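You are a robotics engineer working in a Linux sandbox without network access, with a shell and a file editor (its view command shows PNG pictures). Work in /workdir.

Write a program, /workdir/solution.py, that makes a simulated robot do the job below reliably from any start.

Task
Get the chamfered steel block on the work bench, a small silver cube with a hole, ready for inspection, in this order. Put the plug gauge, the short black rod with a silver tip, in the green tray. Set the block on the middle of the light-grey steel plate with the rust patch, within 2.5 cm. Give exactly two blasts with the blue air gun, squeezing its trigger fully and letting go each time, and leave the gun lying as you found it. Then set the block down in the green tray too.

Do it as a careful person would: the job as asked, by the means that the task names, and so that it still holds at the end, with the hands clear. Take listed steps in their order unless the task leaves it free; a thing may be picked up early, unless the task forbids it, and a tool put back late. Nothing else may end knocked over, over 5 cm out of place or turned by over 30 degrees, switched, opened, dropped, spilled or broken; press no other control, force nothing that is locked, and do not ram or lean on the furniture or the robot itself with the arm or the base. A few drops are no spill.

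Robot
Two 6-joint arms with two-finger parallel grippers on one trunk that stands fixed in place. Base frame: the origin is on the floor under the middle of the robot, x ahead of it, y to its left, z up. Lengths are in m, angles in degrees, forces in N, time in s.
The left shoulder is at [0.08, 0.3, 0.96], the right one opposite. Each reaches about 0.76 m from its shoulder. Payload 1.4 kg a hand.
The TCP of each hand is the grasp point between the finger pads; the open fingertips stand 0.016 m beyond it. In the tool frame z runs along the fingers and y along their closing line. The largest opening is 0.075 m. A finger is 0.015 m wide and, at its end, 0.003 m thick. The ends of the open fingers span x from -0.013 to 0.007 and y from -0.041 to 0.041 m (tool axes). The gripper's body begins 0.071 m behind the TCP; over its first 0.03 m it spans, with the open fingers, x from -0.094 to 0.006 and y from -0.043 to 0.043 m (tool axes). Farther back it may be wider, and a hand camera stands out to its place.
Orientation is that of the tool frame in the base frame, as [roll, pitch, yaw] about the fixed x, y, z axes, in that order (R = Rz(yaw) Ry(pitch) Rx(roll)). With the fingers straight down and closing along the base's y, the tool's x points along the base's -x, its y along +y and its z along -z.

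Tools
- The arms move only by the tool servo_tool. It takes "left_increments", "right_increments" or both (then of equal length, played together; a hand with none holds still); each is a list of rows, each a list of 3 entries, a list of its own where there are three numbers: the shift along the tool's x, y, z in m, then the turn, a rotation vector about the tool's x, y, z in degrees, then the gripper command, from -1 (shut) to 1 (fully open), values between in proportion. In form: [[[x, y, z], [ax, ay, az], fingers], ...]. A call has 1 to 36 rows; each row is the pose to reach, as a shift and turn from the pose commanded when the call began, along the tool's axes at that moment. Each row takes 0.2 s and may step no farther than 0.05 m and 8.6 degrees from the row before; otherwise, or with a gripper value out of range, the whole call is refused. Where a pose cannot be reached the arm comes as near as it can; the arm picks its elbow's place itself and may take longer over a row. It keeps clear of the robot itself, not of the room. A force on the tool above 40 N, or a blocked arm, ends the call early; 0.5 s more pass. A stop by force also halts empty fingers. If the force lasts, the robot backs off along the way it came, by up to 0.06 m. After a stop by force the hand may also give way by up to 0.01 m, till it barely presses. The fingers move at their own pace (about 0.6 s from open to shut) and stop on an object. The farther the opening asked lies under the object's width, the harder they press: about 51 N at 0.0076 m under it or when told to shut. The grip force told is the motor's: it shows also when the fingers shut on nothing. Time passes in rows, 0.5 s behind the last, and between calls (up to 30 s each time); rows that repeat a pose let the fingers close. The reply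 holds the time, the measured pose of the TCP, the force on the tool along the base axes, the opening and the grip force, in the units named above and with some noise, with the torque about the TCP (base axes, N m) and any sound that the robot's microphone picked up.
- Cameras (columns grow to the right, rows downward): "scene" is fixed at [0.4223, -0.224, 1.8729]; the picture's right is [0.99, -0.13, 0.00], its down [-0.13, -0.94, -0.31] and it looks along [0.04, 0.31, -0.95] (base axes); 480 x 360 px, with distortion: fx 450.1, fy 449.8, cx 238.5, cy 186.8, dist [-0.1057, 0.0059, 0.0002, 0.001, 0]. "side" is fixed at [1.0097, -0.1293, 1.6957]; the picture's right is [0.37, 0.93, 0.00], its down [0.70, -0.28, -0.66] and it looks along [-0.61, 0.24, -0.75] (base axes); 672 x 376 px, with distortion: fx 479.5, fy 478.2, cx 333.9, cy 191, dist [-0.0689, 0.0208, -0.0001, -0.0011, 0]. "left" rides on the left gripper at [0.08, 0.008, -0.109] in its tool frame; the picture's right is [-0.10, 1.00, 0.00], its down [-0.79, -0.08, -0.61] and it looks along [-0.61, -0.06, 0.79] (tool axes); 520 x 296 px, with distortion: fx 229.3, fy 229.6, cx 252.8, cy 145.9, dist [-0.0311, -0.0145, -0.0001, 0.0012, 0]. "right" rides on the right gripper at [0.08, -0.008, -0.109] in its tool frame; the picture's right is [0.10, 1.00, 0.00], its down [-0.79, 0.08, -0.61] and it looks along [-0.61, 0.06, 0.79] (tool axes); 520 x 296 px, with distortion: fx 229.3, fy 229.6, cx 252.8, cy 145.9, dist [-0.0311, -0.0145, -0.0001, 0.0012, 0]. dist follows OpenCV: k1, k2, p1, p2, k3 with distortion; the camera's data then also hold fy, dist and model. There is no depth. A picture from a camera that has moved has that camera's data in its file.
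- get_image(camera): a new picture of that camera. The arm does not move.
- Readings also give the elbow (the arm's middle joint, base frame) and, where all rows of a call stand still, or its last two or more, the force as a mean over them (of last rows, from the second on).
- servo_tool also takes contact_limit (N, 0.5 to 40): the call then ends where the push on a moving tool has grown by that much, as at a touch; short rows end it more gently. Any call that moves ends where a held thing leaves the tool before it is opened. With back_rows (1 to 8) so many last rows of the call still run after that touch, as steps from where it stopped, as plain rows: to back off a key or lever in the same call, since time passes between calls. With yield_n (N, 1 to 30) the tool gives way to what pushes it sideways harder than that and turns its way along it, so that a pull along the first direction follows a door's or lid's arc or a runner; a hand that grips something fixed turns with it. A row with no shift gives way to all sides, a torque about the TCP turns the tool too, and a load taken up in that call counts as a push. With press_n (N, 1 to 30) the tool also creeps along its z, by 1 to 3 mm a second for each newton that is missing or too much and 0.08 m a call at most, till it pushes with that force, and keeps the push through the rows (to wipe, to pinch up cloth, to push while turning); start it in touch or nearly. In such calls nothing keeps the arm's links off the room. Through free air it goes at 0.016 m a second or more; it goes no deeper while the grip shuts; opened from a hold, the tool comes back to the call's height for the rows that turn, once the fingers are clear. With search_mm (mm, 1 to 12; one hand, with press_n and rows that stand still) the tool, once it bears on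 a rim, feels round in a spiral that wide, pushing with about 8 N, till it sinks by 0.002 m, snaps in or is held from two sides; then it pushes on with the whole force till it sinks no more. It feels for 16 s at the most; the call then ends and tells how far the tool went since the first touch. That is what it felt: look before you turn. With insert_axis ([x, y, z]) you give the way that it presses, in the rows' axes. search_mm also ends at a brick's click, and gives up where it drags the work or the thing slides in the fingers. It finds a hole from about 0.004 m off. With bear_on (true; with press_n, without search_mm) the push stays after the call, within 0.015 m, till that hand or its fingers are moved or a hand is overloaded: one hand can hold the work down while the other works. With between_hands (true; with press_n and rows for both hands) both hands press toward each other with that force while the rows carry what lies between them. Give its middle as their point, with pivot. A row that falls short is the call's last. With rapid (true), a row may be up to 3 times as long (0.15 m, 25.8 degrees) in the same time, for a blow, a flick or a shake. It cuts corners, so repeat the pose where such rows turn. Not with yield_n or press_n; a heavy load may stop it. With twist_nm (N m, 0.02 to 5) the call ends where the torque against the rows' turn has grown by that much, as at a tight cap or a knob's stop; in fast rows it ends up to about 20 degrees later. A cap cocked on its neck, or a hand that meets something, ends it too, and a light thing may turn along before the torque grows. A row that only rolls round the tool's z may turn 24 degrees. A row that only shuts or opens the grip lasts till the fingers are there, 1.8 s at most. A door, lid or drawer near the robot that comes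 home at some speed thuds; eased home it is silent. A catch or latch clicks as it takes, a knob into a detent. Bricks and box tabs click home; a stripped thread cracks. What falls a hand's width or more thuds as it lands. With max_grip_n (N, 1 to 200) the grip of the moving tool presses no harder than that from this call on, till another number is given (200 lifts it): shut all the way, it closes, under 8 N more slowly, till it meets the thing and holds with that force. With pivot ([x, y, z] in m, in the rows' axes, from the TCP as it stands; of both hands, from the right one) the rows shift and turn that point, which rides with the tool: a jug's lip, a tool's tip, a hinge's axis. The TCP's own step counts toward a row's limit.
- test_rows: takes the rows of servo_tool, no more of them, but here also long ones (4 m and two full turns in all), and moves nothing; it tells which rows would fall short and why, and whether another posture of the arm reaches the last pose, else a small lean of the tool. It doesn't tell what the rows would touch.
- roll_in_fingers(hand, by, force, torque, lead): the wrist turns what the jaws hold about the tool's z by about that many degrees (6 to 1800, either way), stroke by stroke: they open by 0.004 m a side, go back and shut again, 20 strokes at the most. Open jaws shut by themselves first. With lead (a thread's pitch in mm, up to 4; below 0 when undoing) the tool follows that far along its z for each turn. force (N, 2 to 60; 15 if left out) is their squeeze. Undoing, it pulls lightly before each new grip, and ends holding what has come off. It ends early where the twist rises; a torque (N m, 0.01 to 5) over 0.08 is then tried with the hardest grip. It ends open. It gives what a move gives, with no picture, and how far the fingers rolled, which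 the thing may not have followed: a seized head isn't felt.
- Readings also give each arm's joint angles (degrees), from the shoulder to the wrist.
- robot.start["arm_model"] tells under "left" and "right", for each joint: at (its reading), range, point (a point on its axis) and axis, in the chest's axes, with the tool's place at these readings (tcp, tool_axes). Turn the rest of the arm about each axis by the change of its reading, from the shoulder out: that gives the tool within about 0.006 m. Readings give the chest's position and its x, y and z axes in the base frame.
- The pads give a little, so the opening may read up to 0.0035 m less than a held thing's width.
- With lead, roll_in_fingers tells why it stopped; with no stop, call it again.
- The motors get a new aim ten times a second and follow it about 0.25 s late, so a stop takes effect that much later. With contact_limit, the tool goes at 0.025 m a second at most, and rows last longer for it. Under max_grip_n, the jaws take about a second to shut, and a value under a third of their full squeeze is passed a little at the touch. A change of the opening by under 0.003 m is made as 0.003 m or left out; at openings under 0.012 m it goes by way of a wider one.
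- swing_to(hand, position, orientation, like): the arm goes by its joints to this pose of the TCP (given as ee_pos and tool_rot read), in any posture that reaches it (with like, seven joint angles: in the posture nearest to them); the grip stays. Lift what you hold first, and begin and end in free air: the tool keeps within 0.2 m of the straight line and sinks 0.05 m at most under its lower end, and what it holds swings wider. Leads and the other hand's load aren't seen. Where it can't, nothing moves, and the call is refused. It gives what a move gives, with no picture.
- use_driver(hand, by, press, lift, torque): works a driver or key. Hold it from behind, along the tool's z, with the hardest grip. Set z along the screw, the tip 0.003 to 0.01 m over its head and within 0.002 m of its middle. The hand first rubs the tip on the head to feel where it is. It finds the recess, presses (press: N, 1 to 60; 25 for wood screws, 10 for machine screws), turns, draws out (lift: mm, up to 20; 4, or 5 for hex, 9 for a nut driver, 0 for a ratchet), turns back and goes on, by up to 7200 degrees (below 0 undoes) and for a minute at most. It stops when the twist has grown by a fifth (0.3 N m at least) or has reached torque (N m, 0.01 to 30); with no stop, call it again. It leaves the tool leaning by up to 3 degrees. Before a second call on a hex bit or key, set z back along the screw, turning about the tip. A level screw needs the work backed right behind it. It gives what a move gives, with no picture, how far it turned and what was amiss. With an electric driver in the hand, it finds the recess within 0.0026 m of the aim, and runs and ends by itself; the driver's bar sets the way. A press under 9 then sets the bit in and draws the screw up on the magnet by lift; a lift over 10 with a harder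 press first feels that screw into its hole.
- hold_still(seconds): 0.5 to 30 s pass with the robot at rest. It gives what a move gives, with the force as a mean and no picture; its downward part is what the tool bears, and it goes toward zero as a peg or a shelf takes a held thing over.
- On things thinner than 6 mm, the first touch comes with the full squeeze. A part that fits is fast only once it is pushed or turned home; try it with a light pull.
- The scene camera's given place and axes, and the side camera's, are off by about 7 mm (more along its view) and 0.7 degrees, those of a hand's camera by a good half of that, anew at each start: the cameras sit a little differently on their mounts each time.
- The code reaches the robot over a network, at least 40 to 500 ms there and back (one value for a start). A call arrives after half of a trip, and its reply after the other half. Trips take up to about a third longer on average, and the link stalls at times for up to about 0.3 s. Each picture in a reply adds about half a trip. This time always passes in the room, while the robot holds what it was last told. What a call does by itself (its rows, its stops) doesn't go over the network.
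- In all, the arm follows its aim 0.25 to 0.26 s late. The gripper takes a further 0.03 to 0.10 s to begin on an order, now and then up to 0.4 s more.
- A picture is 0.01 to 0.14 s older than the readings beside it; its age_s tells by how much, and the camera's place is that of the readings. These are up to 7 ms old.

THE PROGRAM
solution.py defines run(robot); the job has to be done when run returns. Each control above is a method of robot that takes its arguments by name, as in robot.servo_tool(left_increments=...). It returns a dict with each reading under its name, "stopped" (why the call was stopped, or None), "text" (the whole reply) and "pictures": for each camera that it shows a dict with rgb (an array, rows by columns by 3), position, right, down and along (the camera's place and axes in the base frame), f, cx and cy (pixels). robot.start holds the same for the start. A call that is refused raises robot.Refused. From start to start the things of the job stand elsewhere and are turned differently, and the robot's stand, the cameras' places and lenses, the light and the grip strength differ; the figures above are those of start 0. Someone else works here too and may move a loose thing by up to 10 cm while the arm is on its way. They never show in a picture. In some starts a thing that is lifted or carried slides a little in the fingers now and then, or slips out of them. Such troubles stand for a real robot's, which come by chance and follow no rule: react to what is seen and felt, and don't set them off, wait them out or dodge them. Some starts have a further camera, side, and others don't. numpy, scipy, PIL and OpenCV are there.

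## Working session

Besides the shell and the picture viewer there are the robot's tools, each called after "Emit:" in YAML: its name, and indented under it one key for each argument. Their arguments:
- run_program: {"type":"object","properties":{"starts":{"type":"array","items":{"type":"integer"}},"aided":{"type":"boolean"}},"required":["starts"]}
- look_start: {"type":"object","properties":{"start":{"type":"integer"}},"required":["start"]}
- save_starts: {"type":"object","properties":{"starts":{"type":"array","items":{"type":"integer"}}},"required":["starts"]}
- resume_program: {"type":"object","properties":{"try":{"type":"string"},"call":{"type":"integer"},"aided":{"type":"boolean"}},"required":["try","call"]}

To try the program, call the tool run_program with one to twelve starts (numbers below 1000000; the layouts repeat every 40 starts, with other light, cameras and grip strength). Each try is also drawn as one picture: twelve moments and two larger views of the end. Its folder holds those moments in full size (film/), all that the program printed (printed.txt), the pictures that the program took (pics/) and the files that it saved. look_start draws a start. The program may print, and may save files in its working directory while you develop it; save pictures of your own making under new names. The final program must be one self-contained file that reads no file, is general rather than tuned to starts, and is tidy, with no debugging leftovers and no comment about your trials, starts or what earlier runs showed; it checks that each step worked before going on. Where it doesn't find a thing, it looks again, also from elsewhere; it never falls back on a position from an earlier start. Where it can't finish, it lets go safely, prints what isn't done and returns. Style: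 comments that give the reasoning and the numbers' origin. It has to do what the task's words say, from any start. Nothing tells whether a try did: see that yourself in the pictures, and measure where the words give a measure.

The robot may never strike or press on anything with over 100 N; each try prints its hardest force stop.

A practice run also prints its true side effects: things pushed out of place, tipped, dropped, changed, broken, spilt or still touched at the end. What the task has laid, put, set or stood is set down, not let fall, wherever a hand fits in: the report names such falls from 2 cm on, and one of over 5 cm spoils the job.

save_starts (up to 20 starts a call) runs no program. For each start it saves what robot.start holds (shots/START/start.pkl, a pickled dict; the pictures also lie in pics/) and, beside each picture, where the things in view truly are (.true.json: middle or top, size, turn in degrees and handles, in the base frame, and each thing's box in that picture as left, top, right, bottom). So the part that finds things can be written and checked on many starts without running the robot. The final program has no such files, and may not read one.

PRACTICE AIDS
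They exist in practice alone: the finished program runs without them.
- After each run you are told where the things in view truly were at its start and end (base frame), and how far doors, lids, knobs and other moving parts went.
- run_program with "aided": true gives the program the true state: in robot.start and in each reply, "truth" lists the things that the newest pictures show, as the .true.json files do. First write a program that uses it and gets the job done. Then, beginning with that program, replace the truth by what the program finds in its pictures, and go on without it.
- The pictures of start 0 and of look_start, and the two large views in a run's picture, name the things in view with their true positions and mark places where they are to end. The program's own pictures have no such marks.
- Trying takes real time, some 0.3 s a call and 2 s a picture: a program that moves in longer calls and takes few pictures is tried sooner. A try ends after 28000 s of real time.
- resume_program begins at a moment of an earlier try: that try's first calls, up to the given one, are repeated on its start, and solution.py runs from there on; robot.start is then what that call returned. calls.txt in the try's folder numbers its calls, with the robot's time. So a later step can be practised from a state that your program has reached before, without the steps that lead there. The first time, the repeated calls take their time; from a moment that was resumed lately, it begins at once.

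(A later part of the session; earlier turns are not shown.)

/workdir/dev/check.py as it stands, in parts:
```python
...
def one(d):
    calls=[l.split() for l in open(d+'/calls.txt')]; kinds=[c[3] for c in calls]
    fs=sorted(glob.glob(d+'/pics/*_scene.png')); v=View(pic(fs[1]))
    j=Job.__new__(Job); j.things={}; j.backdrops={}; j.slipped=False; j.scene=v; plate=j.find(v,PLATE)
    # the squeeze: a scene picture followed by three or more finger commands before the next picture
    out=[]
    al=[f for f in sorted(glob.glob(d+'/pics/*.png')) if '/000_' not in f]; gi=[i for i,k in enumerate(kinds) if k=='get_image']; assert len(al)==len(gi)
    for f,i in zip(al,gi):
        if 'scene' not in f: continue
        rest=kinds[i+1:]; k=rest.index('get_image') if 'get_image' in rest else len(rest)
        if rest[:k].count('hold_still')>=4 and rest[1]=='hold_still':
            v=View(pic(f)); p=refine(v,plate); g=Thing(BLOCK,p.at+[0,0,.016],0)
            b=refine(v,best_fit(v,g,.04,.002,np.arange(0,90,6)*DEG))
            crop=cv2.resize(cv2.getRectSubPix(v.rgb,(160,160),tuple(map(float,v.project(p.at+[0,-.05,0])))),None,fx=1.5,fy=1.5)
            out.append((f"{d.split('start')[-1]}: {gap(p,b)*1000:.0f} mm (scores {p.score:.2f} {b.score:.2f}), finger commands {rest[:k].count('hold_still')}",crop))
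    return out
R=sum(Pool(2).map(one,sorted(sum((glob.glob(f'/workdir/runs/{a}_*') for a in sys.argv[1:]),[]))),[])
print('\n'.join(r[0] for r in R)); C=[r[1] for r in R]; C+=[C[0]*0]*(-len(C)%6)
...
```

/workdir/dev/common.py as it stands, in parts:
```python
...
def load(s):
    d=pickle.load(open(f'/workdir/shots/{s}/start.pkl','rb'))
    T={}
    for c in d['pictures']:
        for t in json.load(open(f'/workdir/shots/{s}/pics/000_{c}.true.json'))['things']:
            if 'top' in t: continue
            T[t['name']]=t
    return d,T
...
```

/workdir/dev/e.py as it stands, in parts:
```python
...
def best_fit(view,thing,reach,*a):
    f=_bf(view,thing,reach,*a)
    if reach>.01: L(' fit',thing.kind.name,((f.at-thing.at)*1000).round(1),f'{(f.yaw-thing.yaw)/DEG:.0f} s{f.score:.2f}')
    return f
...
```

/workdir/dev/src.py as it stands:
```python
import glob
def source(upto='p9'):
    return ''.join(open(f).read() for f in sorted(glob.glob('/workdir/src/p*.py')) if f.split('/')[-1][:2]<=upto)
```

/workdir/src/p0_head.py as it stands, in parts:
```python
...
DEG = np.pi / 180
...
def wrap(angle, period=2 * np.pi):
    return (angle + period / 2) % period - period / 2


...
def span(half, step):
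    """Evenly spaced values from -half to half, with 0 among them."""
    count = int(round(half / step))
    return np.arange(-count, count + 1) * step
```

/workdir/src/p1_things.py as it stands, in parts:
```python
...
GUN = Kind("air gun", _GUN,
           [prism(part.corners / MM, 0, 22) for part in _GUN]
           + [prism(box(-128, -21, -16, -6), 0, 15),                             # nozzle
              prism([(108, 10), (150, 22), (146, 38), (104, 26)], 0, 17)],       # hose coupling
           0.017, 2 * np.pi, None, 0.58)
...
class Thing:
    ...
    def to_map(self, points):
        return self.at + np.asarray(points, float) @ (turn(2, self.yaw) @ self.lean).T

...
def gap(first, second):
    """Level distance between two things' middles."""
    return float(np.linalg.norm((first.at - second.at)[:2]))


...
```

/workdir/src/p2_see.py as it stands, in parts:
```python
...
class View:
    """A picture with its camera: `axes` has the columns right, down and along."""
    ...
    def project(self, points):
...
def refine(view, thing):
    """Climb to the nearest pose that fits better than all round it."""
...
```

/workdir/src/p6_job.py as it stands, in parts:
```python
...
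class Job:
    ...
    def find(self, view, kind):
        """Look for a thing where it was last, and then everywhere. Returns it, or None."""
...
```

```bash
cd /workdir; cat src/p5_plan.py src/p1_things.py
```

```text
# ---------------------------------------------------------------------------------------------
# Choosing poses
# ---------------------------------------------------------------------------------------------

APPROACH = 0.085  # a hand comes in along its fingers from this far; from there it sees what it is after
RELEASE = 0.022   # the fingers let go by opening this much, more than the 4 mm a side that the hand springs back

# The bench is nearly as high as the shoulders, so the farther a thing lies, the flatter the hand
# has to be. Beyond 58 degrees its camera would touch the bench.
TILTS = np.array([30, 35, 40, 44, 48, 52, 55, 58]) * DEG

LEVEL = np.eye(3)  # the twist of a hand that sets a thing down as it lay
TWISTS = np.array([(36, 0), (54, 0), (30, 85), (30, -85), (18, 100), (18, -100)]) * DEG

CAMERA_POINTS = grid(span(0.011, 0.011), span(0.011, 0.011), [-0.022, -0.011, 0])  # a cube behind its lens


def finger_points(opening, shut):
    """Points in the space that the fingers sweep between two openings, for one opening or many."""
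    z, across, outward, side = grid(np.array([16, 10, 4, -3, -10, -25, -40, -55, -70]) * MM,
                                    [0, 0.5, 1], [0, 0.5, 1], [-1, 1]).T
    x = FINGER_FRONT + across * (np.interp(z, [-0.071, FINGER_END], [-0.05, -0.010]) - FINGER_FRONT)
    back = np.asarray(opening)[..., None] / 2 + np.interp(z, FINGER_Z, FINGER_BACK)
    return np.stack(np.broadcast_arrays(x, side * (shut / 2 + outward * (back - shut / 2)), z), -1)


def body_room(hand, poses, things):
    """How near the gripper's body and camera come to the bench or to a thing."""
    points = poses.to_map(np.vstack([BODY_POINTS, hand.mount.to_map(CAMERA_POINTS)]))
    return np.min([points[..., 2] - BENCH] + [thing.distance(points) for thing in things], axis=0).min(-1)


def finger_room(poses, fingers, things, level):
    """How near the fingers come to whatever stands higher than the level that they work on."""
    points = poses.to_map(fingers)
    distances = [thing.distance(points) for thing in things if thing.top > level + MM]
    return np.min([np.ones(points.shape[:-1])] + distances, axis=0).min(-1)


def want(value, ample):
    """0 where a value is ample, rising to 1 as it runs out."""
    return (1 - np.minimum(value, ample) / ample) ** 2


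def flatness(tilt):
    """Cost of a flat hand, which sees less and holds less well than a steep one."""
    return ((tilt - TILTS[0]) / 0.4) ** 2


def pose_costs(hand, poses, fingers, things, level):
    """Costs for being short of reach or of room; infinite for poses that can't be taken."""
    # The elbow stays bent by 13 degrees, both truly and by its reading; see Hand.steer.
    joints, spare = hand.linkage.inverse(poses.shifted(-hand.errors[6:]), 13 * DEG + max(hand.errors[2], 0))
    read, ranges = joints - hand.errors[:6], hand.linkage.ranges
    able = (spare > 0) & ((read > ranges[:, 0] + 6 * DEG) & (read < ranges[:, 1] - 6 * DEG)).all(-1)
    costs = np.full(len(able), np.inf)
    if able.any():
        fingers = np.broadcast_to(fingers, (len(able),) + fingers.shape[-2:])[able]
        body = np.minimum(*[body_room(hand, poses[able].backed(back), things) for back in (0, 0.025)])
        tips = np.minimum(*[finger_room(poses[able].backed(back), fingers, things, level) for back in (0, 0.025)])
        # The hand gets to within about 4 mm of a pose, so the last few millimetres count most.
        cramped = 4 * want(np.minimum(body, tips), 0.02) + 10 * want(tips, 0.006)
        stretched = want(spare[able], 0.025) + 4 * want(spare[able], 0.008)
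        costs[able] = np.where((body > 0.005) & (tips > 0.002), cramped + stretched, np.inf)
    return costs


def tip_drop(tilt):
    """How far the fingertips' lowest corner lies under the TCP."""
    return FINGER_END * np.cos(tilt) + FINGER_FRONT * np.sin(tilt)


def ahead(heading):
    return np.stack([np.cos(heading), np.sin(heading), np.zeros_like(heading)], -1)


def nearest(hands, thing):
    return min(hands, key=lambda hand: np.linalg.norm(hand.linkage.base - thing.at))


def grasp_poses(at, heading, tilt, short, height):
    """The TCP lies `short` before a point and `height` above it."""
    offset = UP * np.asarray(height)[..., None] - ahead(heading) * np.asarray(short)[..., None]
    return Pose(at + offset, tool_axes(heading, tilt))


def grasps(thing):
    """Poses and openings for taking the block or the gauge, with their costs.

    Either one turns into line with the closing fingers, so these may come a little askew.
    """
    if thing.kind is BLOCK:
        side, askew, tilt, short, height, opening = grid(
            np.arange(4) * np.pi / 2, span(16 * DEG, 8 * DEG), TILTS, [0.004, 0.009, 0.014],
            [0.008, 0.012, 0.016, 0.020, 0.024], [OPEN, 0.060]).T
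        poses = grasp_poses(thing.vertices.mean(0), thing.yaw + side + askew, tilt, short, height)
        slack = (opening - abs(poses.axes[..., 1] @ (thing.vertices - thing.vertices.mean(0)).T).max(1) * 2) / 2
        costs = (askew / (14 * DEG)) ** 2 + ((short - 0.004) / 0.009) ** 2 + ((height - 0.008) / 0.007) ** 2
    else:
        # Best by the handle near the rod's middle; in a narrow place by an end, or off its axis.
        side, askew, tilt, along, aside, opening = grid(
            [0, np.pi], span(24 * DEG, 6 * DEG), TILTS, [-0.012, -0.034, 0.034],
            span(0.003, 0.003), [0.055, 0.034, 0.025, 0.018]).T
        at = thing.to_map(np.column_stack([along, aside, 0 * along]))
        poses = grasp_poses(at, thing.yaw + side + askew, tilt, 0.006, tip_drop(tilt) + 0.002)
        slack = opening / 2 - np.where(along > 0, 0.006, 0.009) - abs(aside) - 0.012 * abs(np.sin(askew))
        costs = (askew / (18 * DEG)) ** 2 + 2 * (abs(along) > 0.02) + 100 * abs(aside)
    costs = costs + flatness(tilt) + 4 * want(slack, 0.014) + 10 * want(slack, 0.005)
    return poses[slack > 0], opening[slack > 0], costs[slack > 0]


def carried(pose, thing, spot, swing, twist):
    """Where a hand that has taken a thing at this pose must go to put it on a spot, if it swings
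    round the vertical on the way, and turns in its own axes by `twist`."""
    corners = (thing.vertices - pose.at) @ pose.axes
    corners[:, 1] -= corners[:, 1].mean()  # the fingers draw it into their middle
    axes = pose.axes @ twist
    corners = corners @ axes.T
    return Pose(spot - turn(2, swing) @ [*corners.mean(0)[:2], corners[:, 2].min()], turn(2, swing) @ axes)


def lean_after(poses, block, twist):
    """How far from upright a block is after such a twist, by the steeper of its two slopes."""
    up = (poses.axes @ twist)[:, 2]  # in the tool's frame, whose y is square to the gripped faces
    along_crown = (up * (block.crown @ poses.axes))[:, ::2].sum(1)
    return np.arctan2(np.sqrt(np.maximum(up[:, 1] ** 2, 1 - up[:, 1] ** 2 - along_crown ** 2)), along_crown)


def places(hand, kind, target, things):
    """Spots and headings at which a thing may be set down on the plate or in the tray, with costs."""
    if target.kind is PLATE:
        spots = grid(span(0.008, 0.004), span(0.008, 0.004), [PLATE_TOP - BENCH])
        costs = (np.linalg.norm(spots[:, :2], axis=1) / 0.007) ** 2
    else:
        spots = grid(span(0.09, 0.015), span(0.06, 0.015), [TRAY_FLOOR - BENCH])
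        # The side by the plate is the shorter way, and keeps the hand off the vice on the other side.
        plate = next(thing for thing in things if thing.kind is PLATE)
        costs = 5 * np.linalg.norm(target.to_map(spots) - plate.at, axis=1)
    index, swing = grid(np.arange(len(spots)), span(40 * DEG, 10 * DEG)).T
    spots, costs = target.to_map(spots)[index.astype(int)], costs[index.astype(int)]
    headings = hand.bearing(spots) + swing
    rim = Pose(spots, turn(2, headings)).to_map(kind.solids[0].vertices * [1, 1, 0] + 0.005 * UP)
    rim = np.concatenate([rim, (rim + np.roll(rim, 1, 1)) / 2], 1)
    room = np.min([thing.distance(rim).min(-1) for thing in things if thing.kind is not PLATE], axis=0)
    costs = np.where(room > 0.006, costs + 2 * want(room, 0.035) + 20 * want(room, 0.016) + 0.3 * swing ** 2, np.inf)
    return spots, headings, costs


@dataclass
class Plan:
    cost: float
    hand: Hand
    grasp: Pose
    opening: float
    target: Thing
    spot: np.ndarray   # where the middle of the thing's underside is to go
    swing: float
    twist: np.ndarray


def transfers(hands, thing, target, things, missed=(), twist=LEVEL):
    """For each hand, and each place on the target that it can reach, the best plan to get there.

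    Without a twist the thing lands as flat as it lay. With one, it is a block to be stood up.
    """
    others = [other for other in things if other.kind is not thing.kind]
    poses, openings, grasp_costs = grasps(thing)
    if twist is not LEVEL:
        # Let go at a lean of less than 49 degrees, its diagonal's slope, it tips onto its underside.
        lean = lean_after(poses, thing, twist)
        fit = lean < 38 * DEG
        poses, openings, grasp_costs = poses[fit], openings[fit], (grasp_costs + (lean / (20 * DEG)) ** 2)[fit]
    for miss in missed:  # a grasp that has missed would miss again
        apart = sum(np.linalg.norm(poses.backed(back).at - miss.backed(back).at, axis=1) for back in (0, 0.05))
        grasp_costs = grasp_costs + 2 * want(apart, 0.03)
    # Grasps with the same tilt, height and overhang get to the same places: the best of each sort will do.
    hold = poses.at - thing.foot
    traits = np.column_stack([poses.axes[:, 2, 2], hold[:, 2], (hold * ahead(poses.heading)).sum(1) / 10])
    _, sorts = np.unique(traits.round(3), axis=0, return_inverse=True)
    closing = finger_points(openings, np.where(thing.kind is BLOCK, BLOCK.width, 0.012))
    releasing = finger_points(thing.kind.width + RELEASE, thing.kind.width)
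    plans = []
    for hand in hands:
        costs = grasp_costs + pose_costs(hand, poses, closing, others, thing.at[2])
        spots, headings, spot_costs = places(hand, thing.kind, target, others)
        if target.kind is PLATE:
            # The hand on the tray's side has to take it up again, so leave it square to that hand.
            next_hand = nearest(hands, next(other for other in others if other.kind is TRAY))
            askew = wrap(headings - next_hand.bearing(spots), np.pi / 2 if thing.kind is BLOCK else np.pi)
            spot_costs = spot_costs + 3 * askew ** 2
        totals, best = np.full(len(spots), np.inf), {}
        for grasp in sorted((np.where(sorts == sort, costs, np.inf).argmin() for sort in set(sorts)), key=costs.item):
            swings = headings - poses[grasp].heading
            tried = np.flatnonzero(costs[grasp] + spot_costs < totals)
            ends = carried(poses[grasp], thing, spots[tried], swings[tried], twist)
            end_costs = costs[grasp] + spot_costs[tried] + pose_costs(hand, ends, releasing, others, spots[0, 2])
            for place, cost in zip(tried, end_costs):
                if cost < totals[place]:
                    totals[place] = cost
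                    best[place] = Plan(cost, hand, poses[grasp], openings[grasp], target,
                                       spots[place], swings[place], twist)
        plans += best.values()
    return plans


def leave_room(plans, later):
    """Add to each plan what it will cost the best of the later ones to stay well away from its spot."""
    spots, costs = np.array([plan.spot for plan in later]), np.array([plan.cost for plan in later])
    for plan in plans:
        plan.cost += (costs + 30 * want(np.linalg.norm(spots - plan.spot, axis=1), 0.10)).min() - costs.min()


def rightings(hands, block, plate, tray, things, missed):
    """Plans for a block on its side. A flat hand takes it from its top, and sets it down steeply;
    far out, where a hand can't be steep, rolling it over does the rest. If no hand can, the block
    is first turned on the plate so that its top faces the hand by the tray."""
    twists = [turn(1, pitch) @ turn(2, roll) for pitch, roll in TWISTS]
    plans = [plan for target in (plate, tray) for twist in twists
             for plan in transfers(hands, block, target, things, missed, twist)]
    if not plans:
        plans = transfers(hands, block, plate, things, missed)
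        for plan in plans:
            plan.cost += 20 * abs(wrap(block.yaw + plan.swing + np.pi - nearest(hands, tray).bearing(plan.spot)))
    return plans


def carrying_height(hand, goal, hold, things):
    """The TCP's height on the lowest level path to a goal that clears everything by 15 mm.

    The underside of the load lies `hold` below the TCP. The lower it is carried, the less far it
    falls if it slips.
    """
    path = [hand.pose.towards(goal, share) for share in np.linspace(0, 1, 50)]
    path = Pose(np.array([pose.at for pose in path]), np.array([pose.axes for pose in path]))
    track = path.at_height(BENCH).at
    passed = [other.top for other in things if other.distance(track).min() < 0.06]
    height = max(passed, default=BENCH) + hold + 0.015
    while body_room(hand, path.at_height(height), things).min() < 0.015:
        height += 0.003
    return height


def cheapest(hands, poses, costs_for):
    """The hand and the pose with the least cost, or None."""
    costs = np.array([costs_for(hand) for hand in hands])
    which, best = np.unravel_index(costs.argmin(), costs.shape)
    return (hands[which], poses[best]) if np.isfinite(costs.min()) else None


def plan_spread(hands, gauge, things):
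    """For a gauge that has fallen against the plate, the tray or both, with no room for a finger
    beside it: a hand, and a pose for its shut fingers just off the gauge's end, or None."""
    walls = [thing for thing in things if thing.kind in (PLATE, TRAY) and thing.distance(gauge.vertices).min() < 0.012]
    if not walls:
        return None
    along, aside, side, askew, tilt = grid([-0.07, -0.058, 0.058, 0.07], span(0.010, 0.002), [0, np.pi],
                                           span(12 * DEG, 6 * DEG), TILTS).T
    at = gauge.to_map(np.column_stack([along, aside, 0 * along]))
    poses = grasp_poses(at, gauge.yaw + side + askew, tilt, 0.006, tip_drop(tilt) + 0.004)
    # Pushed near a corner, a thing would turn more than it shifts.
    off_middle = np.linalg.norm(at - walls[0].at, axis=1)
    off_wall = np.max([wall.distance(at) for wall in walls], axis=0)
    costs = 100 * off_middle + 400 * np.maximum(off_wall, 0.010) + (askew / (12 * DEG)) ** 2 + flatness(tilt)
    costs[off_wall > 0.025] = np.inf  # beyond the fingers' stroke
    return cheapest(hands, poses, lambda hand: costs + pose_costs(hand, poses, finger_points(0, 0), things, BENCH))


def plan_drag(hands, block, things):
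    """For a block that no hand can grip where it lies: a hand, its pose, and the way to draw it.

    Rolled on its side, with its camera out of the way, a hand can lie flatter and so reach farther.
    The tip of its lower finger then presses on the middle of the block's top, or just short of it:
    pressed and drawn at its near edge, the block would tip over.
    """
    hand = nearest(hands, block)
    side, swing, tilt, short = grid([-1, 1], span(16 * DEG, 8 * DEG), np.arange(60, 85, 2) * DEG, [0, 0.006]).T
    axes = tool_axes(hand.bearing(block.at) + swing, tilt, -side * 70 * DEG)
    tips = np.column_stack([FINGER_FRONT + 0 * side, side * (OPEN / 2 + 0.002), 0.015 + short])
    poses = Pose(block.to_map(UP * block.shape.height) - np.einsum("nij,nj->ni", axes, tips), axes)
    fingers = finger_points(OPEN, OPEN)
    costs = (pose_costs(hand, poses, fingers, things, BENCH) + ((tilt - 60 * DEG) / (14 * DEG)) ** 2
             + swing ** 2 + 500 * short)
    pose = poses[costs.argmin()]
    heading, length = grid(hand.bearing(block.at) + span(105 * DEG, 15 * DEG), [0.02, 0.035, 0.05]).T
    ways = -ahead(heading) * length[:, None]
    rim = np.vstack([block.vertices, (block.vertices + np.roll(block.vertices, 1, 0)) / 2])
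    swept = rim + np.linspace(0, 1, 6)[:, None, None, None] * ways[:, None]
    room = np.min([thing.distance(swept).min(-1) for thing in things], axis=0)
    # At 0.62 m from the turntable, with 35 mm free all round, the block is easy to grip.
    too_far = np.maximum(np.linalg.norm((block.at + ways - hand.linkage.base)[:, :2], axis=1) - 0.62, 0)
    ends = Pose(pose.at + ways, np.tile(pose.axes, (len(ways), 1, 1)))
    way_costs = 150 * too_far + 6 * want(room[-1], 0.035) + 10 * length + pose_costs(hand, ends, fingers, things, BENCH)
    way_costs[room.min(0) < np.minimum(room[0], 0.006) - MM] = np.inf
    return (hand, pose, ways[way_costs.argmin()]) if np.isfinite(costs.min() + way_costs.min()) else None


def plan_squeeze(hands, gun, things):
    """The hand and pose for pinching trigger and handle of the gun where it lies, or None.

    The fingers close near the trigger's end, where it has the most leverage. As they open, the
    trigger stays flat against its finger, so the gun ends up unturned if they come at the angle
    of the trigger's face, 35 degrees. At a larger angle they would spin the gun round.
    """
    askew, tilt = grid(np.array([-18, -12, -6, 0]) * DEG, TILTS).T
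    poses = grasp_poses(gun.to_map([0.056, 0.012, 0]), gun.yaw + 35 * DEG + askew, tilt, 0.004, tip_drop(tilt) + 0.005)
    others = [other for other in things if other is not gun]
    costs = (askew / (6 * DEG)) ** 2 + flatness(tilt)
    return cheapest(hands, poses, lambda hand: costs + 4 * want(body_room(hand, poses, [gun]), 0.02)
                    + pose_costs(hand, poses, finger_points(OPEN, 0.04), others, BENCH))


# ---------------------------------------------------------------------------------------------
# The things of the job, as sets of convex solids
# ---------------------------------------------------------------------------------------------

@dataclass
class Part:
    """A convex solid; `look` names the colour that sets it off from its surroundings."""
    corners: np.ndarray   # its plan, anticlockwise
    top: float
    vertices: np.ndarray
    look: str


def prism(corners_mm, bottom_mm, top_mm, look=None):
    """The vertices are the top corners, then the bottom ones."""
    vertices = np.array([(x, y, z) for z in (top_mm, bottom_mm) for x, y in corners_mm]) * MM
    return Part(np.array(corners_mm) * MM, top_mm * MM, vertices, look)


def rod(x0, x1, radius, axis_height, look):
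    ring = np.arange(8) * np.pi / 4
    vertices = np.array([(x, radius * np.cos(a), axis_height + radius * np.sin(a)) for x in (x0, x1) for a in ring])
    return Part(np.array(box(x0, x1, -radius, radius)) * MM, (axis_height + radius) * MM, vertices * MM, look)


def box(x0, x1, y0, y1):
    return [(x0, y0), (x1, y0), (x1, y1), (x0, y1)]


@dataclass(eq=False)
class Kind:
    name: str
    parts: list       # what a camera sees of it
    solids: list      # what a hand must keep clear of
    height: float     # level of the outline that is seen from above
    symmetry: float   # it looks the same after this turn
    colour: str       # colour of its middle, if that tells it from other things
    least: float      # outline score below which it counts as not found

    @property
    def width(self):
        return 2 * self.solids[0].corners[:, 1].max()


# Sizes in mm, measured in rectified camera pictures.
_BLOCK = [prism(box(-21, 21, -21, 21), 0, 36, "any")]
_HOLE = prism([(7 * np.cos(a), 7 * np.sin(a)) for a in np.arange(8) * np.pi / 4], 36, 36, "dark")
BLOCK = Kind("block", _BLOCK + [_HOLE], _BLOCK, 0.036, np.pi / 2, None, 0.58)
HOLE = replace(BLOCK, parts=[_HOLE])
# Fallen on its side, the block is narrower and shows no large hole. Its true top then faces +x.
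_TIPPED = [prism(box(-18, 18, -21, 21), 0, 42, "any")]
TIPPED = replace(BLOCK, parts=_TIPPED, solids=_TIPPED, height=0.042, symmetry=np.pi)

GAUGE = Kind("plug gauge", [rod(-45, 15, 8.5, 9, "black"), rod(15, 45, 6, 9, "white")],
             [prism(box(-45, 45, -8.5, 8.5), 0, 17)], 0.010, 2 * np.pi, None, 0.74)

_PLATE = [prism(box(-70, 70, -50, 50), 0, 16, "any")]
PLATE = Kind("plate", _PLATE, _PLATE, 0.016, np.pi, "rust", 0.6)
PLATE_TOP = BENCH + 0.016

TRAY = Kind("tray", [prism(box(-130, 130, -100, 100), 0, 28, "green")],
            [prism(box(*wall), 0, 28) for wall in [(-130, 130, 94, 100), (-130, 130, -100, -94),
                                                   (124, 130, -100, 100), (-130, -124, -100, 100)]],
            0.028, np.pi, "green", 0.45)
TRAY_FLOOR = BENCH + 0.004
TRAY_OUTSIDE = np.array([0.130, 0.100])

# The gun lies on its side. Its origin is the trigger's hinge, with the nozzle along -x.
_GUN = [prism([(-21, -25), (48, -26), (25, -3), (-22, -2)], 3, 19, "blue"),      # barrel
        prism([(48, -27), (111, 4), (101, 26), (25, -3)], 3, 19, "blue"),        # handle
        prism([(4, -2), (64, 33), (60, 39), (25, 19), (-1, 1)], 4, 16, "blue")]  # trigger
GUN = Kind("air gun", _GUN,
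           [prism(part.corners / MM, 0, 22) for part in _GUN]
           + [prism(box(-128, -21, -16, -6), 0, 15),                             # nozzle
              prism([(108, 10), (150, 22), (146, 38), (104, 26)], 0, 17)],       # hose coupling
           0.017, 2 * np.pi, None, 0.58)


@dataclass
class Thing:
    """A kind of thing at a place: `at` is the middle of its underside."""
    kind: Kind
    at: np.ndarray
    yaw: float
    lean: np.ndarray = field(default_factory=lambda: np.eye(3))  # if it has fallen onto an edge
    tipped: bool = False
    score: float = 0.0

    @property
    def shape(self):
        return TIPPED if self.tipped else self.kind

    def to_map(self, points):
        return self.at + np.asarray(points, float) @ (turn(2, self.yaw) @ self.lean).T

    def to_own(self, points):
        return (np.asarray(points, float) - self.at) @ (turn(2, self.yaw) @ self.lean)

    @property
    def crown(self):
        """The way that its true top faces."""
        return turn(2, self.yaw) @ self.lean[:, 0 if self.tipped else 2]

    @property
    def vertices(self):
        return self.to_map(np.vstack([part.vertices for part in self.shape.solids]))

    @property
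    def top(self):
        return self.vertices[:, 2].max()

    @property
    def foot(self):
        """Under its middle, level with its lowest corner."""
        return np.array([*self.vertices.mean(0)[:2], self.vertices[:, 2].min()])

    def distance(self, points):
        """Distance of points from its solids (negative inside; a little short near corners)."""
        own = self.to_own(points)
        nearest = np.inf
        for part in self.shape.solids:
            side = np.roll(part.corners, -1, 0) - part.corners
            normals = side[:, ::-1] * [1, -1] / np.linalg.norm(side, axis=1)[:, None]
            beside = (own[..., :2] @ normals.T - (part.corners * normals).sum(1)).max(-1)
            above = own[..., 2] - part.top
            outside = np.hypot(np.maximum(beside, 0), np.maximum(above, 0))
            nearest = np.minimum(nearest, outside + np.minimum(np.maximum(beside, above), 0))
        return nearest


def gap(first, second):
    """Level distance between two things' middles."""
    return float(np.linalg.norm((first.at - second.at)[:2]))


def rested(thing, supports):
    """The block or the gauge at the height and lean at which its middle lies lowest."""
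    if thing.kind is BLOCK:  # the underside is taken 3 mm smaller, as its place is known no better
        underside = grid(*[span(half, half / 4) for half in thing.shape.solids[0].corners.max(0) - 0.003], [0])
        slopes = grid(span(0.8, 0.05), span(0.8, 0.05), [0])
    else:
        underside, slopes = grid(span(0.042, 0.003), [0], [0]), grid(span(0.6, 0.02), [0], [0])
    points = Thing(thing.kind, np.array([*thing.at[:2], BENCH]), thing.yaw).to_map(underside)
    ground = np.full(len(points), BENCH)
    for support in supports:
        if support.kind is TRAY:
            ground[(abs(support.to_own(points)[:, :2]) < TRAY_OUTSIDE).all(1)] = TRAY_FLOOR
    for support in supports:
        ground = np.where(support.distance(points) <= 0, np.maximum(ground, support.top), ground)
    heights = (ground - slopes @ underside.T).max(1)
    best = (heights + MM * np.linalg.norm(slopes, axis=1)).argmin()
    lean = turn(1, -np.arctan(slopes[best, 0])) @ turn(0, np.arctan(slopes[best, 1]))
    return replace(thing, at=np.array([*thing.at[:2], heights[best]]), lean=lean)
```

```bash
cd /workdir/dev; cat > gunseq.py <<'E'
"""gun pose in every scene picture of a try"""
import sys,glob,json
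from multiprocessing import Pool
from src import source
exec(source('p9'))
def pic(f):
    p=json.load(open(f[:-4]+'.json')); p['rgb']=cv2.imread(f)[...,::-1].copy(); return p
def one(d):
    fs=sorted(glob.glob(d+'/pics/*_scene.png')); v=View(pic(fs[1]))
    j=Job.__new__(Job); j.things={}; j.backdrops={}; j.slipped=False; j.scene=v; g0=j.find(v,GUN); g=g0
    out=[];crops=[]
    for f in fs[1:]:
        v=View(pic(f)); b=refine(v,best_fit(v,g,.03,.002,span(24*DEG,3*DEG)))
        if b.score>.6: g=b
        out.append(f"{f.split('/')[-1][:3]}:{wrap(b.yaw-g0.yaw)/DEG:.0f}deg/{gap(b,g0)*1000:.0f}mm({b.score:.2f})")
        c=cv2.resize(cv2.getRectSubPix(v.rgb,(130,130),tuple(map(float,v.project(g0.to_map([.04,0,0]))))),None,fx=1.8,fy=1.8)
        cv2.putText(c,f.split('/')[-1][:3],(2,14),0,.5,(255,255,0)); crops.append(c)
    return d,out,crops
R=Pool(2).map(one,sorted(sum((glob.glob(f'/workdir/runs/{a}') for a in sys.argv[1:]),[])))
for d,o,c in R: print(d.split('/')[-1],' '.join(o))
C=[]
for d,o,c in R[:2]: C+=c+[c[0]*0]*(-len(c)%7)
cv2.imwrite('o.png',np.vstack([np.hstack(C[i:i+7]) for i in range(0,len(C),7)])[...,::-1])
E
python3 gunseq.py 051_start254 051_start259
```

```text
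051_start254 004:-0deg/0mm(0.76) 021:-0deg/0mm(0.76) 023:-0deg/0mm(0.76) 056:-3deg/4mm(0.76) 085:-4deg/5mm(0.76) 115:-4deg/5mm(0.76) 143:-4deg/5mm(0.76) 157:-4deg/5mm(0.76) 165:-13deg/39mm(0.25) 187:16deg/26mm(0.30) 204:1deg/1mm(0.76) 215:-18deg/5mm(0.42) 236:-18deg/6mm(0.79) 266:-17deg/6mm(0.78) 283:-17deg/6mm(0.78)
051_start259 004:0deg/0mm(0.80) 048:0deg/0mm(0.80) 065:0deg/0mm(0.80) 101:-1deg/1mm(0.80) 107:-1deg/1mm(0.81) 111:0deg/0mm(0.81) 114:-1deg/1mm(0.81) 120:0deg/0mm(0.81) 124:0deg/0mm(0.81) 148:-1deg/1mm(0.81) 168:0deg/0mm(0.81) 180:-1deg/1mm(0.51) 200:-17deg/4mm(0.77) 229:-16deg/4mm(0.78) 245:-15deg/4mm(0.78)
```

View /workdir/dev/o.png

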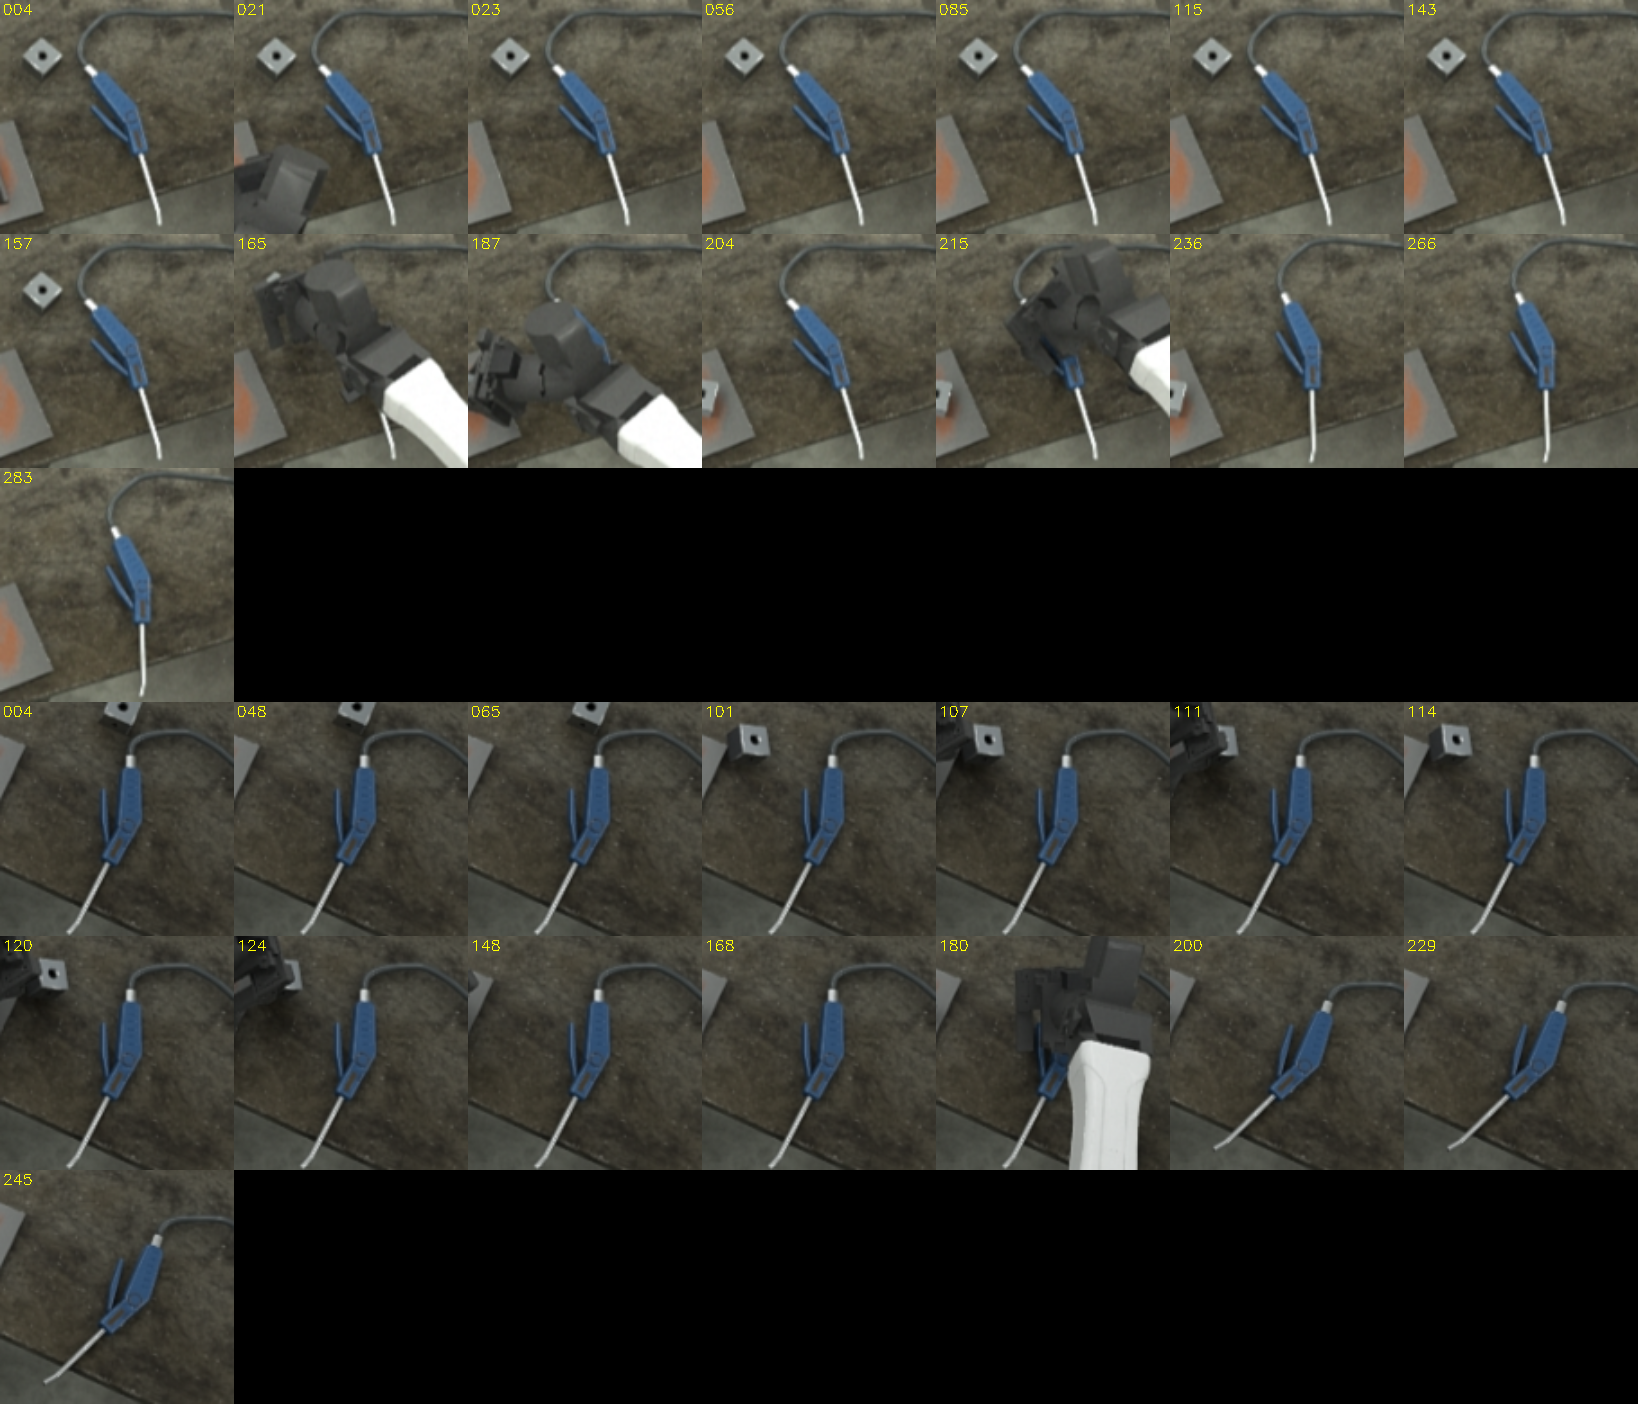

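```bash
cd /workdir/dev; cat > gunend.py <<'E'
"""gun pose at the end of tries against the start"""
import sys,glob,json
from multiprocessing import Pool
from src import source
exec(source('p9'))
def pic(f):
    p=json.load(open(f[:-4]+'.json')); p['rgb']=cv2.imread(f)[...,::-1].copy(); return p
def one(d):
    try:
        fs=sorted(glob.glob(d+'/pics/*_scene.png')); v=View(pic(fs[1]))
        j=Job.__new__(Job); j.things={}; j.backdrops={}; j.slipped=False; j.scene=v; g0=j.find(v,GUN)
        v=View(pic(fs[-1])); b=refine(v,best_fit(v,g0,.03,.003,span(30*DEG,3*DEG)))
        return f"{d.split('/')[-1]}: yaw0 {g0.yaw/DEG:.0f} at {g0.at[:2].round(3)} turn {wrap(b.yaw-g0.yaw)/DEG:.0f} gap {gap(b,g0)*1000:.0f} score {b.score:.2f}"
    except Exception as e: return f"{d} {e!r}"
print('\n'.join(Pool(2).map(one,sorted(sum((glob.glob(f'/workdir/runs/{a}_*') for a in sys.argv[1:]),[])))))
E
ls ../runs | cut -c1-3 | uniq -c | tr '\n' ' '; nproc; time python3 gunend.py 03? 04[0-4] 051
```

```text
      1 002       1 004       3 005       8 006       1 007       1 008       1 009       1 010       1 011      10 012       6 013       3 014       2 015       3 016       5 017       6 018       2 019       2 020       6 021       2 022       3 023       5 024       8 025       2 026       1 027       1 028       6 029       3 030       4 031       8 032       2 033       8 034       4 035       6 036       6 037       6 038      12 039       8 040       6 041      12 044       1 045       1 046       1 047       1 048       1 049       1 050      12 051 2
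030_start15: yaw0 354 at [ 0.54  -0.089] turn -1 gap 0 score 0.74
030_start22: yaw0 356 at [ 0.493 -0.184] turn 0 gap 0 score 0.76
030_start38: yaw0 -2 at [ 0.551 -0.125] turn -18 gap 3 score 0.74
031_start15: yaw0 354 at [ 0.54  -0.089] turn -5 gap 3 score 0.76
031_start23: yaw0 356 at [ 0.492 -0.259] turn -1 gap 8 score 0.74
031_start26: yaw0 330 at [ 0.525 -0.25 ] turn 7 gap 6 score 0.75
031_start38: yaw0 -2 at [ 0.551 -0.125] turn -2 gap 9 score 0.75
032_start44: yaw0 309 at [ 0.458 -0.05 ] turn -7 gap 2 score 0.77
032_start50: yaw0 357 at [ 0.622 -0.189] turn -3 gap 6 score 0.72
032_start55: yaw0 354 at [ 0.556 -0.094] turn -7 gap 4 score 0.78
032_start61: yaw0 355 at [ 0.571 -0.192] turn 0 gap 11 score 0.79
032_start64: yaw0 356 at [ 0.565 -0.196] turn -4 gap 10 score 0.79
032_start67: yaw0 355 at [ 0.61  -0.189] turn -1 gap 9 score 0.78
032_start69: yaw0 355 at [ 0.602 -0.197] turn -7 gap 8 score 0.73
032_start78: yaw0 357 at [ 0.547 -0.152] turn -3 gap 11 score 0.78
033_start15: yaw0 354 at [ 0.54  -0.089] turn -2 gap 7 score 0.75
033_start55: yaw0 354 at [ 0.556 -0.094] turn -5 gap 6 score 0.78
034_start109: yaw0 355 at [ 0.623 -0.211] turn -6 gap 5 score 0.78
034_start68: yaw0 353 at [ 0.498 -0.242] turn -3 gap 5 score 0.74
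034_start71: yaw0 356 at [ 0.606 -0.191] turn -3 gap 7 score 0.72
034_start72: yaw0 354 at [ 0.542 -0.155] turn -7 gap 2 score 0.77
034_start74: yaw0 354 at [ 0.553 -0.22 ] turn -4 gap 7 score 0.78
034_start79: yaw0 355 at [ 0.552 -0.153] turn -6 gap 6 score 0.78
034_start84: yaw0 310 at [ 0.469 -0.029] turn -1 gap 6 score 0.78
034_start90: yaw0 355 at [ 0.6   -0.187] turn -1 gap 4 score 0.80
035_start124: yaw0 309 at [ 0.462 -0.019] turn -1 gap 9 score 0.77
035_start164: yaw0 311 at [ 0.458 -0.048] turn -2 gap 6 score 0.74
035_start44: yaw0 309 at [ 0.458 -0.05 ] turn -5 gap 9 score 0.77
035_start84: yaw0 310 at [ 0.469 -0.029] turn -4 gap 2 score 0.77
036_start0: yaw0 354 at [ 0.49  -0.198] turn 0 gap 0 score 0.77
036_start13: yaw0 357 at [ 0.488 -0.189] turn 2 gap 2 score 0.73
036_start2: yaw0 354 at [ 0.561 -0.203] turn 0 gap 0 score 0.80
036_start26: yaw0 330 at [ 0.525 -0.25 ] turn 0 gap 0 score 0.76
036_start6: yaw0 355 at [ 0.517 -0.251] turn 0 gap 0 score 0.79
036_start9: yaw0 354 at [ 0.51  -0.175] turn 0 gap 0 score 0.77
037_start1: yaw0 353 at [ 0.5   -0.215] turn 0 gap 1 score 0.78
037_start13: yaw0 357 at [ 0.488 -0.189] turn 2 gap 2 score 0.73
037_start17: yaw0 357 at [ 0.584 -0.14 ] turn 0 gap 0 score 0.79
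037_start26: yaw0 330 at [ 0.525 -0.25 ] turn -1 gap 0 score 0.75
037_start6: yaw0 355 at [ 0.517 -0.251] turn 0 gap 0 score 0.79
037_start9: yaw0 354 at [ 0.51  -0.175] turn 0 gap 0 score 0.77
038_start0: yaw0 354 at [ 0.49  -0.198] turn 0 gap 0 score 0.77
038_start13: yaw0 357 at [ 0.488 -0.189] turn -2 gap 3 score 0.73
038_start2: yaw0 354 at [ 0.561 -0.203] turn 0 gap 0 score 0.79
038_start21: yaw0 354 at [ 0.557 -0.178] turn 0 gap 0 score 0.78
038_start26: yaw0 330 at [ 0.525 -0.25 ] turn -1 gap 0 score 0.75
038_start31: yaw0 354 at [ 0.608 -0.208] turn -1 gap 0 score 0.78
039_start200: yaw0 354 at [ 0.484 -0.202] turn -6 gap 4 score 0.78
039_start203: yaw0 356 at [ 0.487 -0.247] turn -16 gap 3 score 0.79
039_start207: yaw0 354 at [ 0.504 -0.243] turn -8 gap 6 score 0.74
039_start210: yaw0 353 at [ 0.589 -0.191] turn -4 gap 10 score 0.72
039_start216: yaw0 354 at [ 0.507 -0.185] turn -8 gap 3 score 0.78
039_start218: yaw0 354 at [ 0.553 -0.193] turn -6 gap 5 score 0.77
039_start219: yaw0 354 at [ 0.497 -0.2  ] turn -4 gap 5 score 0.70
039_start222: yaw0 354 at [ 0.501 -0.199] turn -1 gap 8 score 0.76
039_start223: yaw0 355 at [ 0.501 -0.236] turn -7 gap 8 score 0.73
039_start227: yaw0 353 at [ 0.604 -0.195] turn -1 gap 1 score 0.77
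039_start228: yaw0 354 at [ 0.498 -0.227] turn -7 gap 9 score 0.78
039_start229: yaw0 356 at [ 0.607 -0.205] turn -9 gap 7 score 0.67
040_start0: yaw0 354 at [ 0.49  -0.198] turn 0 gap 0 score 0.77
040_start13: yaw0 357 at [ 0.488 -0.189] turn -2 gap 3 score 0.74
040_start2: yaw0 354 at [ 0.561 -0.203] turn 0 gap 1 score 0.78
040_start21: yaw0 354 at [ 0.557 -0.178] turn 0 gap 0 score 0.78
040_start26: yaw0 330 at [ 0.525 -0.25 ] turn 0 gap 0 score 0.75
040_start31: yaw0 355 at [ 0.607 -0.209] turn -1 gap 1 score 0.78
040_start7: yaw0 356 at [ 0.513 -0.248] turn -4 gap 6 score 0.77
040_start9: yaw0 354 at [ 0.51  -0.175] turn 0 gap 0 score 0.77
041_start11: yaw0 355 at [ 0.555 -0.188] turn -1 gap 1 score 0.78
041_start16: yaw0 356 at [ 0.501 -0.192] turn 0 gap 0 score 0.76
041_start28: yaw0 358 at [ 0.503 -0.265] turn 0 gap 0 score 0.76
041_start33: yaw0 354 at [ 0.487 -0.253] turn -1 gap 1 score 0.77
041_start38: yaw0 -2 at [ 0.551 -0.125] turn -16 gap 9 score 0.72
041_start4: yaw0 310 at [ 0.46  -0.044] turn 1 gap 0 score 0.76
044_start240: yaw0 354 at [ 0.49  -0.209] turn -7 gap 1 score 0.77
044_start241: yaw0 354 at [ 0.51  -0.193] turn -1 gap 8 score 0.75
044_start242: yaw0 358 at [ 0.549 -0.205] turn -3 gap 7 score 0.72
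044_start243: yaw0 357 at [ 0.51  -0.254] turn -6 gap 9 score 0.77
044_start244: yaw0 312 at [ 0.467 -0.05 ] turn -2 gap 3 score 0.81
044_start245: yaw0 355 at [ 0.564 -0.248] turn -3 gap 6 score 0.77
044_start246: yaw0 357 at [ 0.508 -0.247] turn -3 gap 5 score 0.78
044_start247: yaw0 353 at [ 0.495 -0.236] turn -2 gap 3 score 0.76
044_start248: yaw0 354 at [ 0.553 -0.18 ] turn -5 gap 5 score 0.80
044_start249: yaw0 355 at [ 0.513 -0.194] turn -1 gap 10 score 0.77
044_start250: yaw0 354 at [ 0.595 -0.192] turn -2 gap 5 score 0.79
044_start251: yaw0 -5 at [ 0.554 -0.19 ] turn -5 gap 3 score 0.73
051_start252: yaw0 357 at [ 0.602 -0.182] turn -1 gap 12 score 0.78
051_start254: yaw0 357 at [ 0.563 -0.193] turn -17 gap 6 score 0.79
051_start255: yaw0 355 at [ 0.565 -0.103] turn -2 gap 12 score 0.73
051_start257: yaw0 357 at [ 0.616 -0.145] turn -2 gap 12 score 0.74
051_start258: yaw0 355 at [ 0.557 -0.208] turn -7 gap 9 score 0.78
051_start259: yaw0 354 at [ 0.482 -0.202] turn -15 gap 4 score 0.78
051_start260: yaw0 359 at [ 0.501 -0.246] turn 1 gap 14 score 0.77
051_start262: yaw0 354 at [ 0.499 -0.189] turn -2 gap 6 score 0.78
051_start263: yaw0 358 at [ 0.503 -0.238] turn 1 gap 11 score 0.73
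051_start264: yaw0 356 at [ 0.557 -0.186] turn -3 gap 8 score 0.79
051_start265: yaw0 357 at [ 0.571 -0.208] turn -1 gap 10 score 0.77
051_start278: yaw0 -2 at [ 0.55  -0.146] turn -2 gap 16 score 0.72
real	7m42.996s
user	14m11.997s
sys	0m1.297s
```

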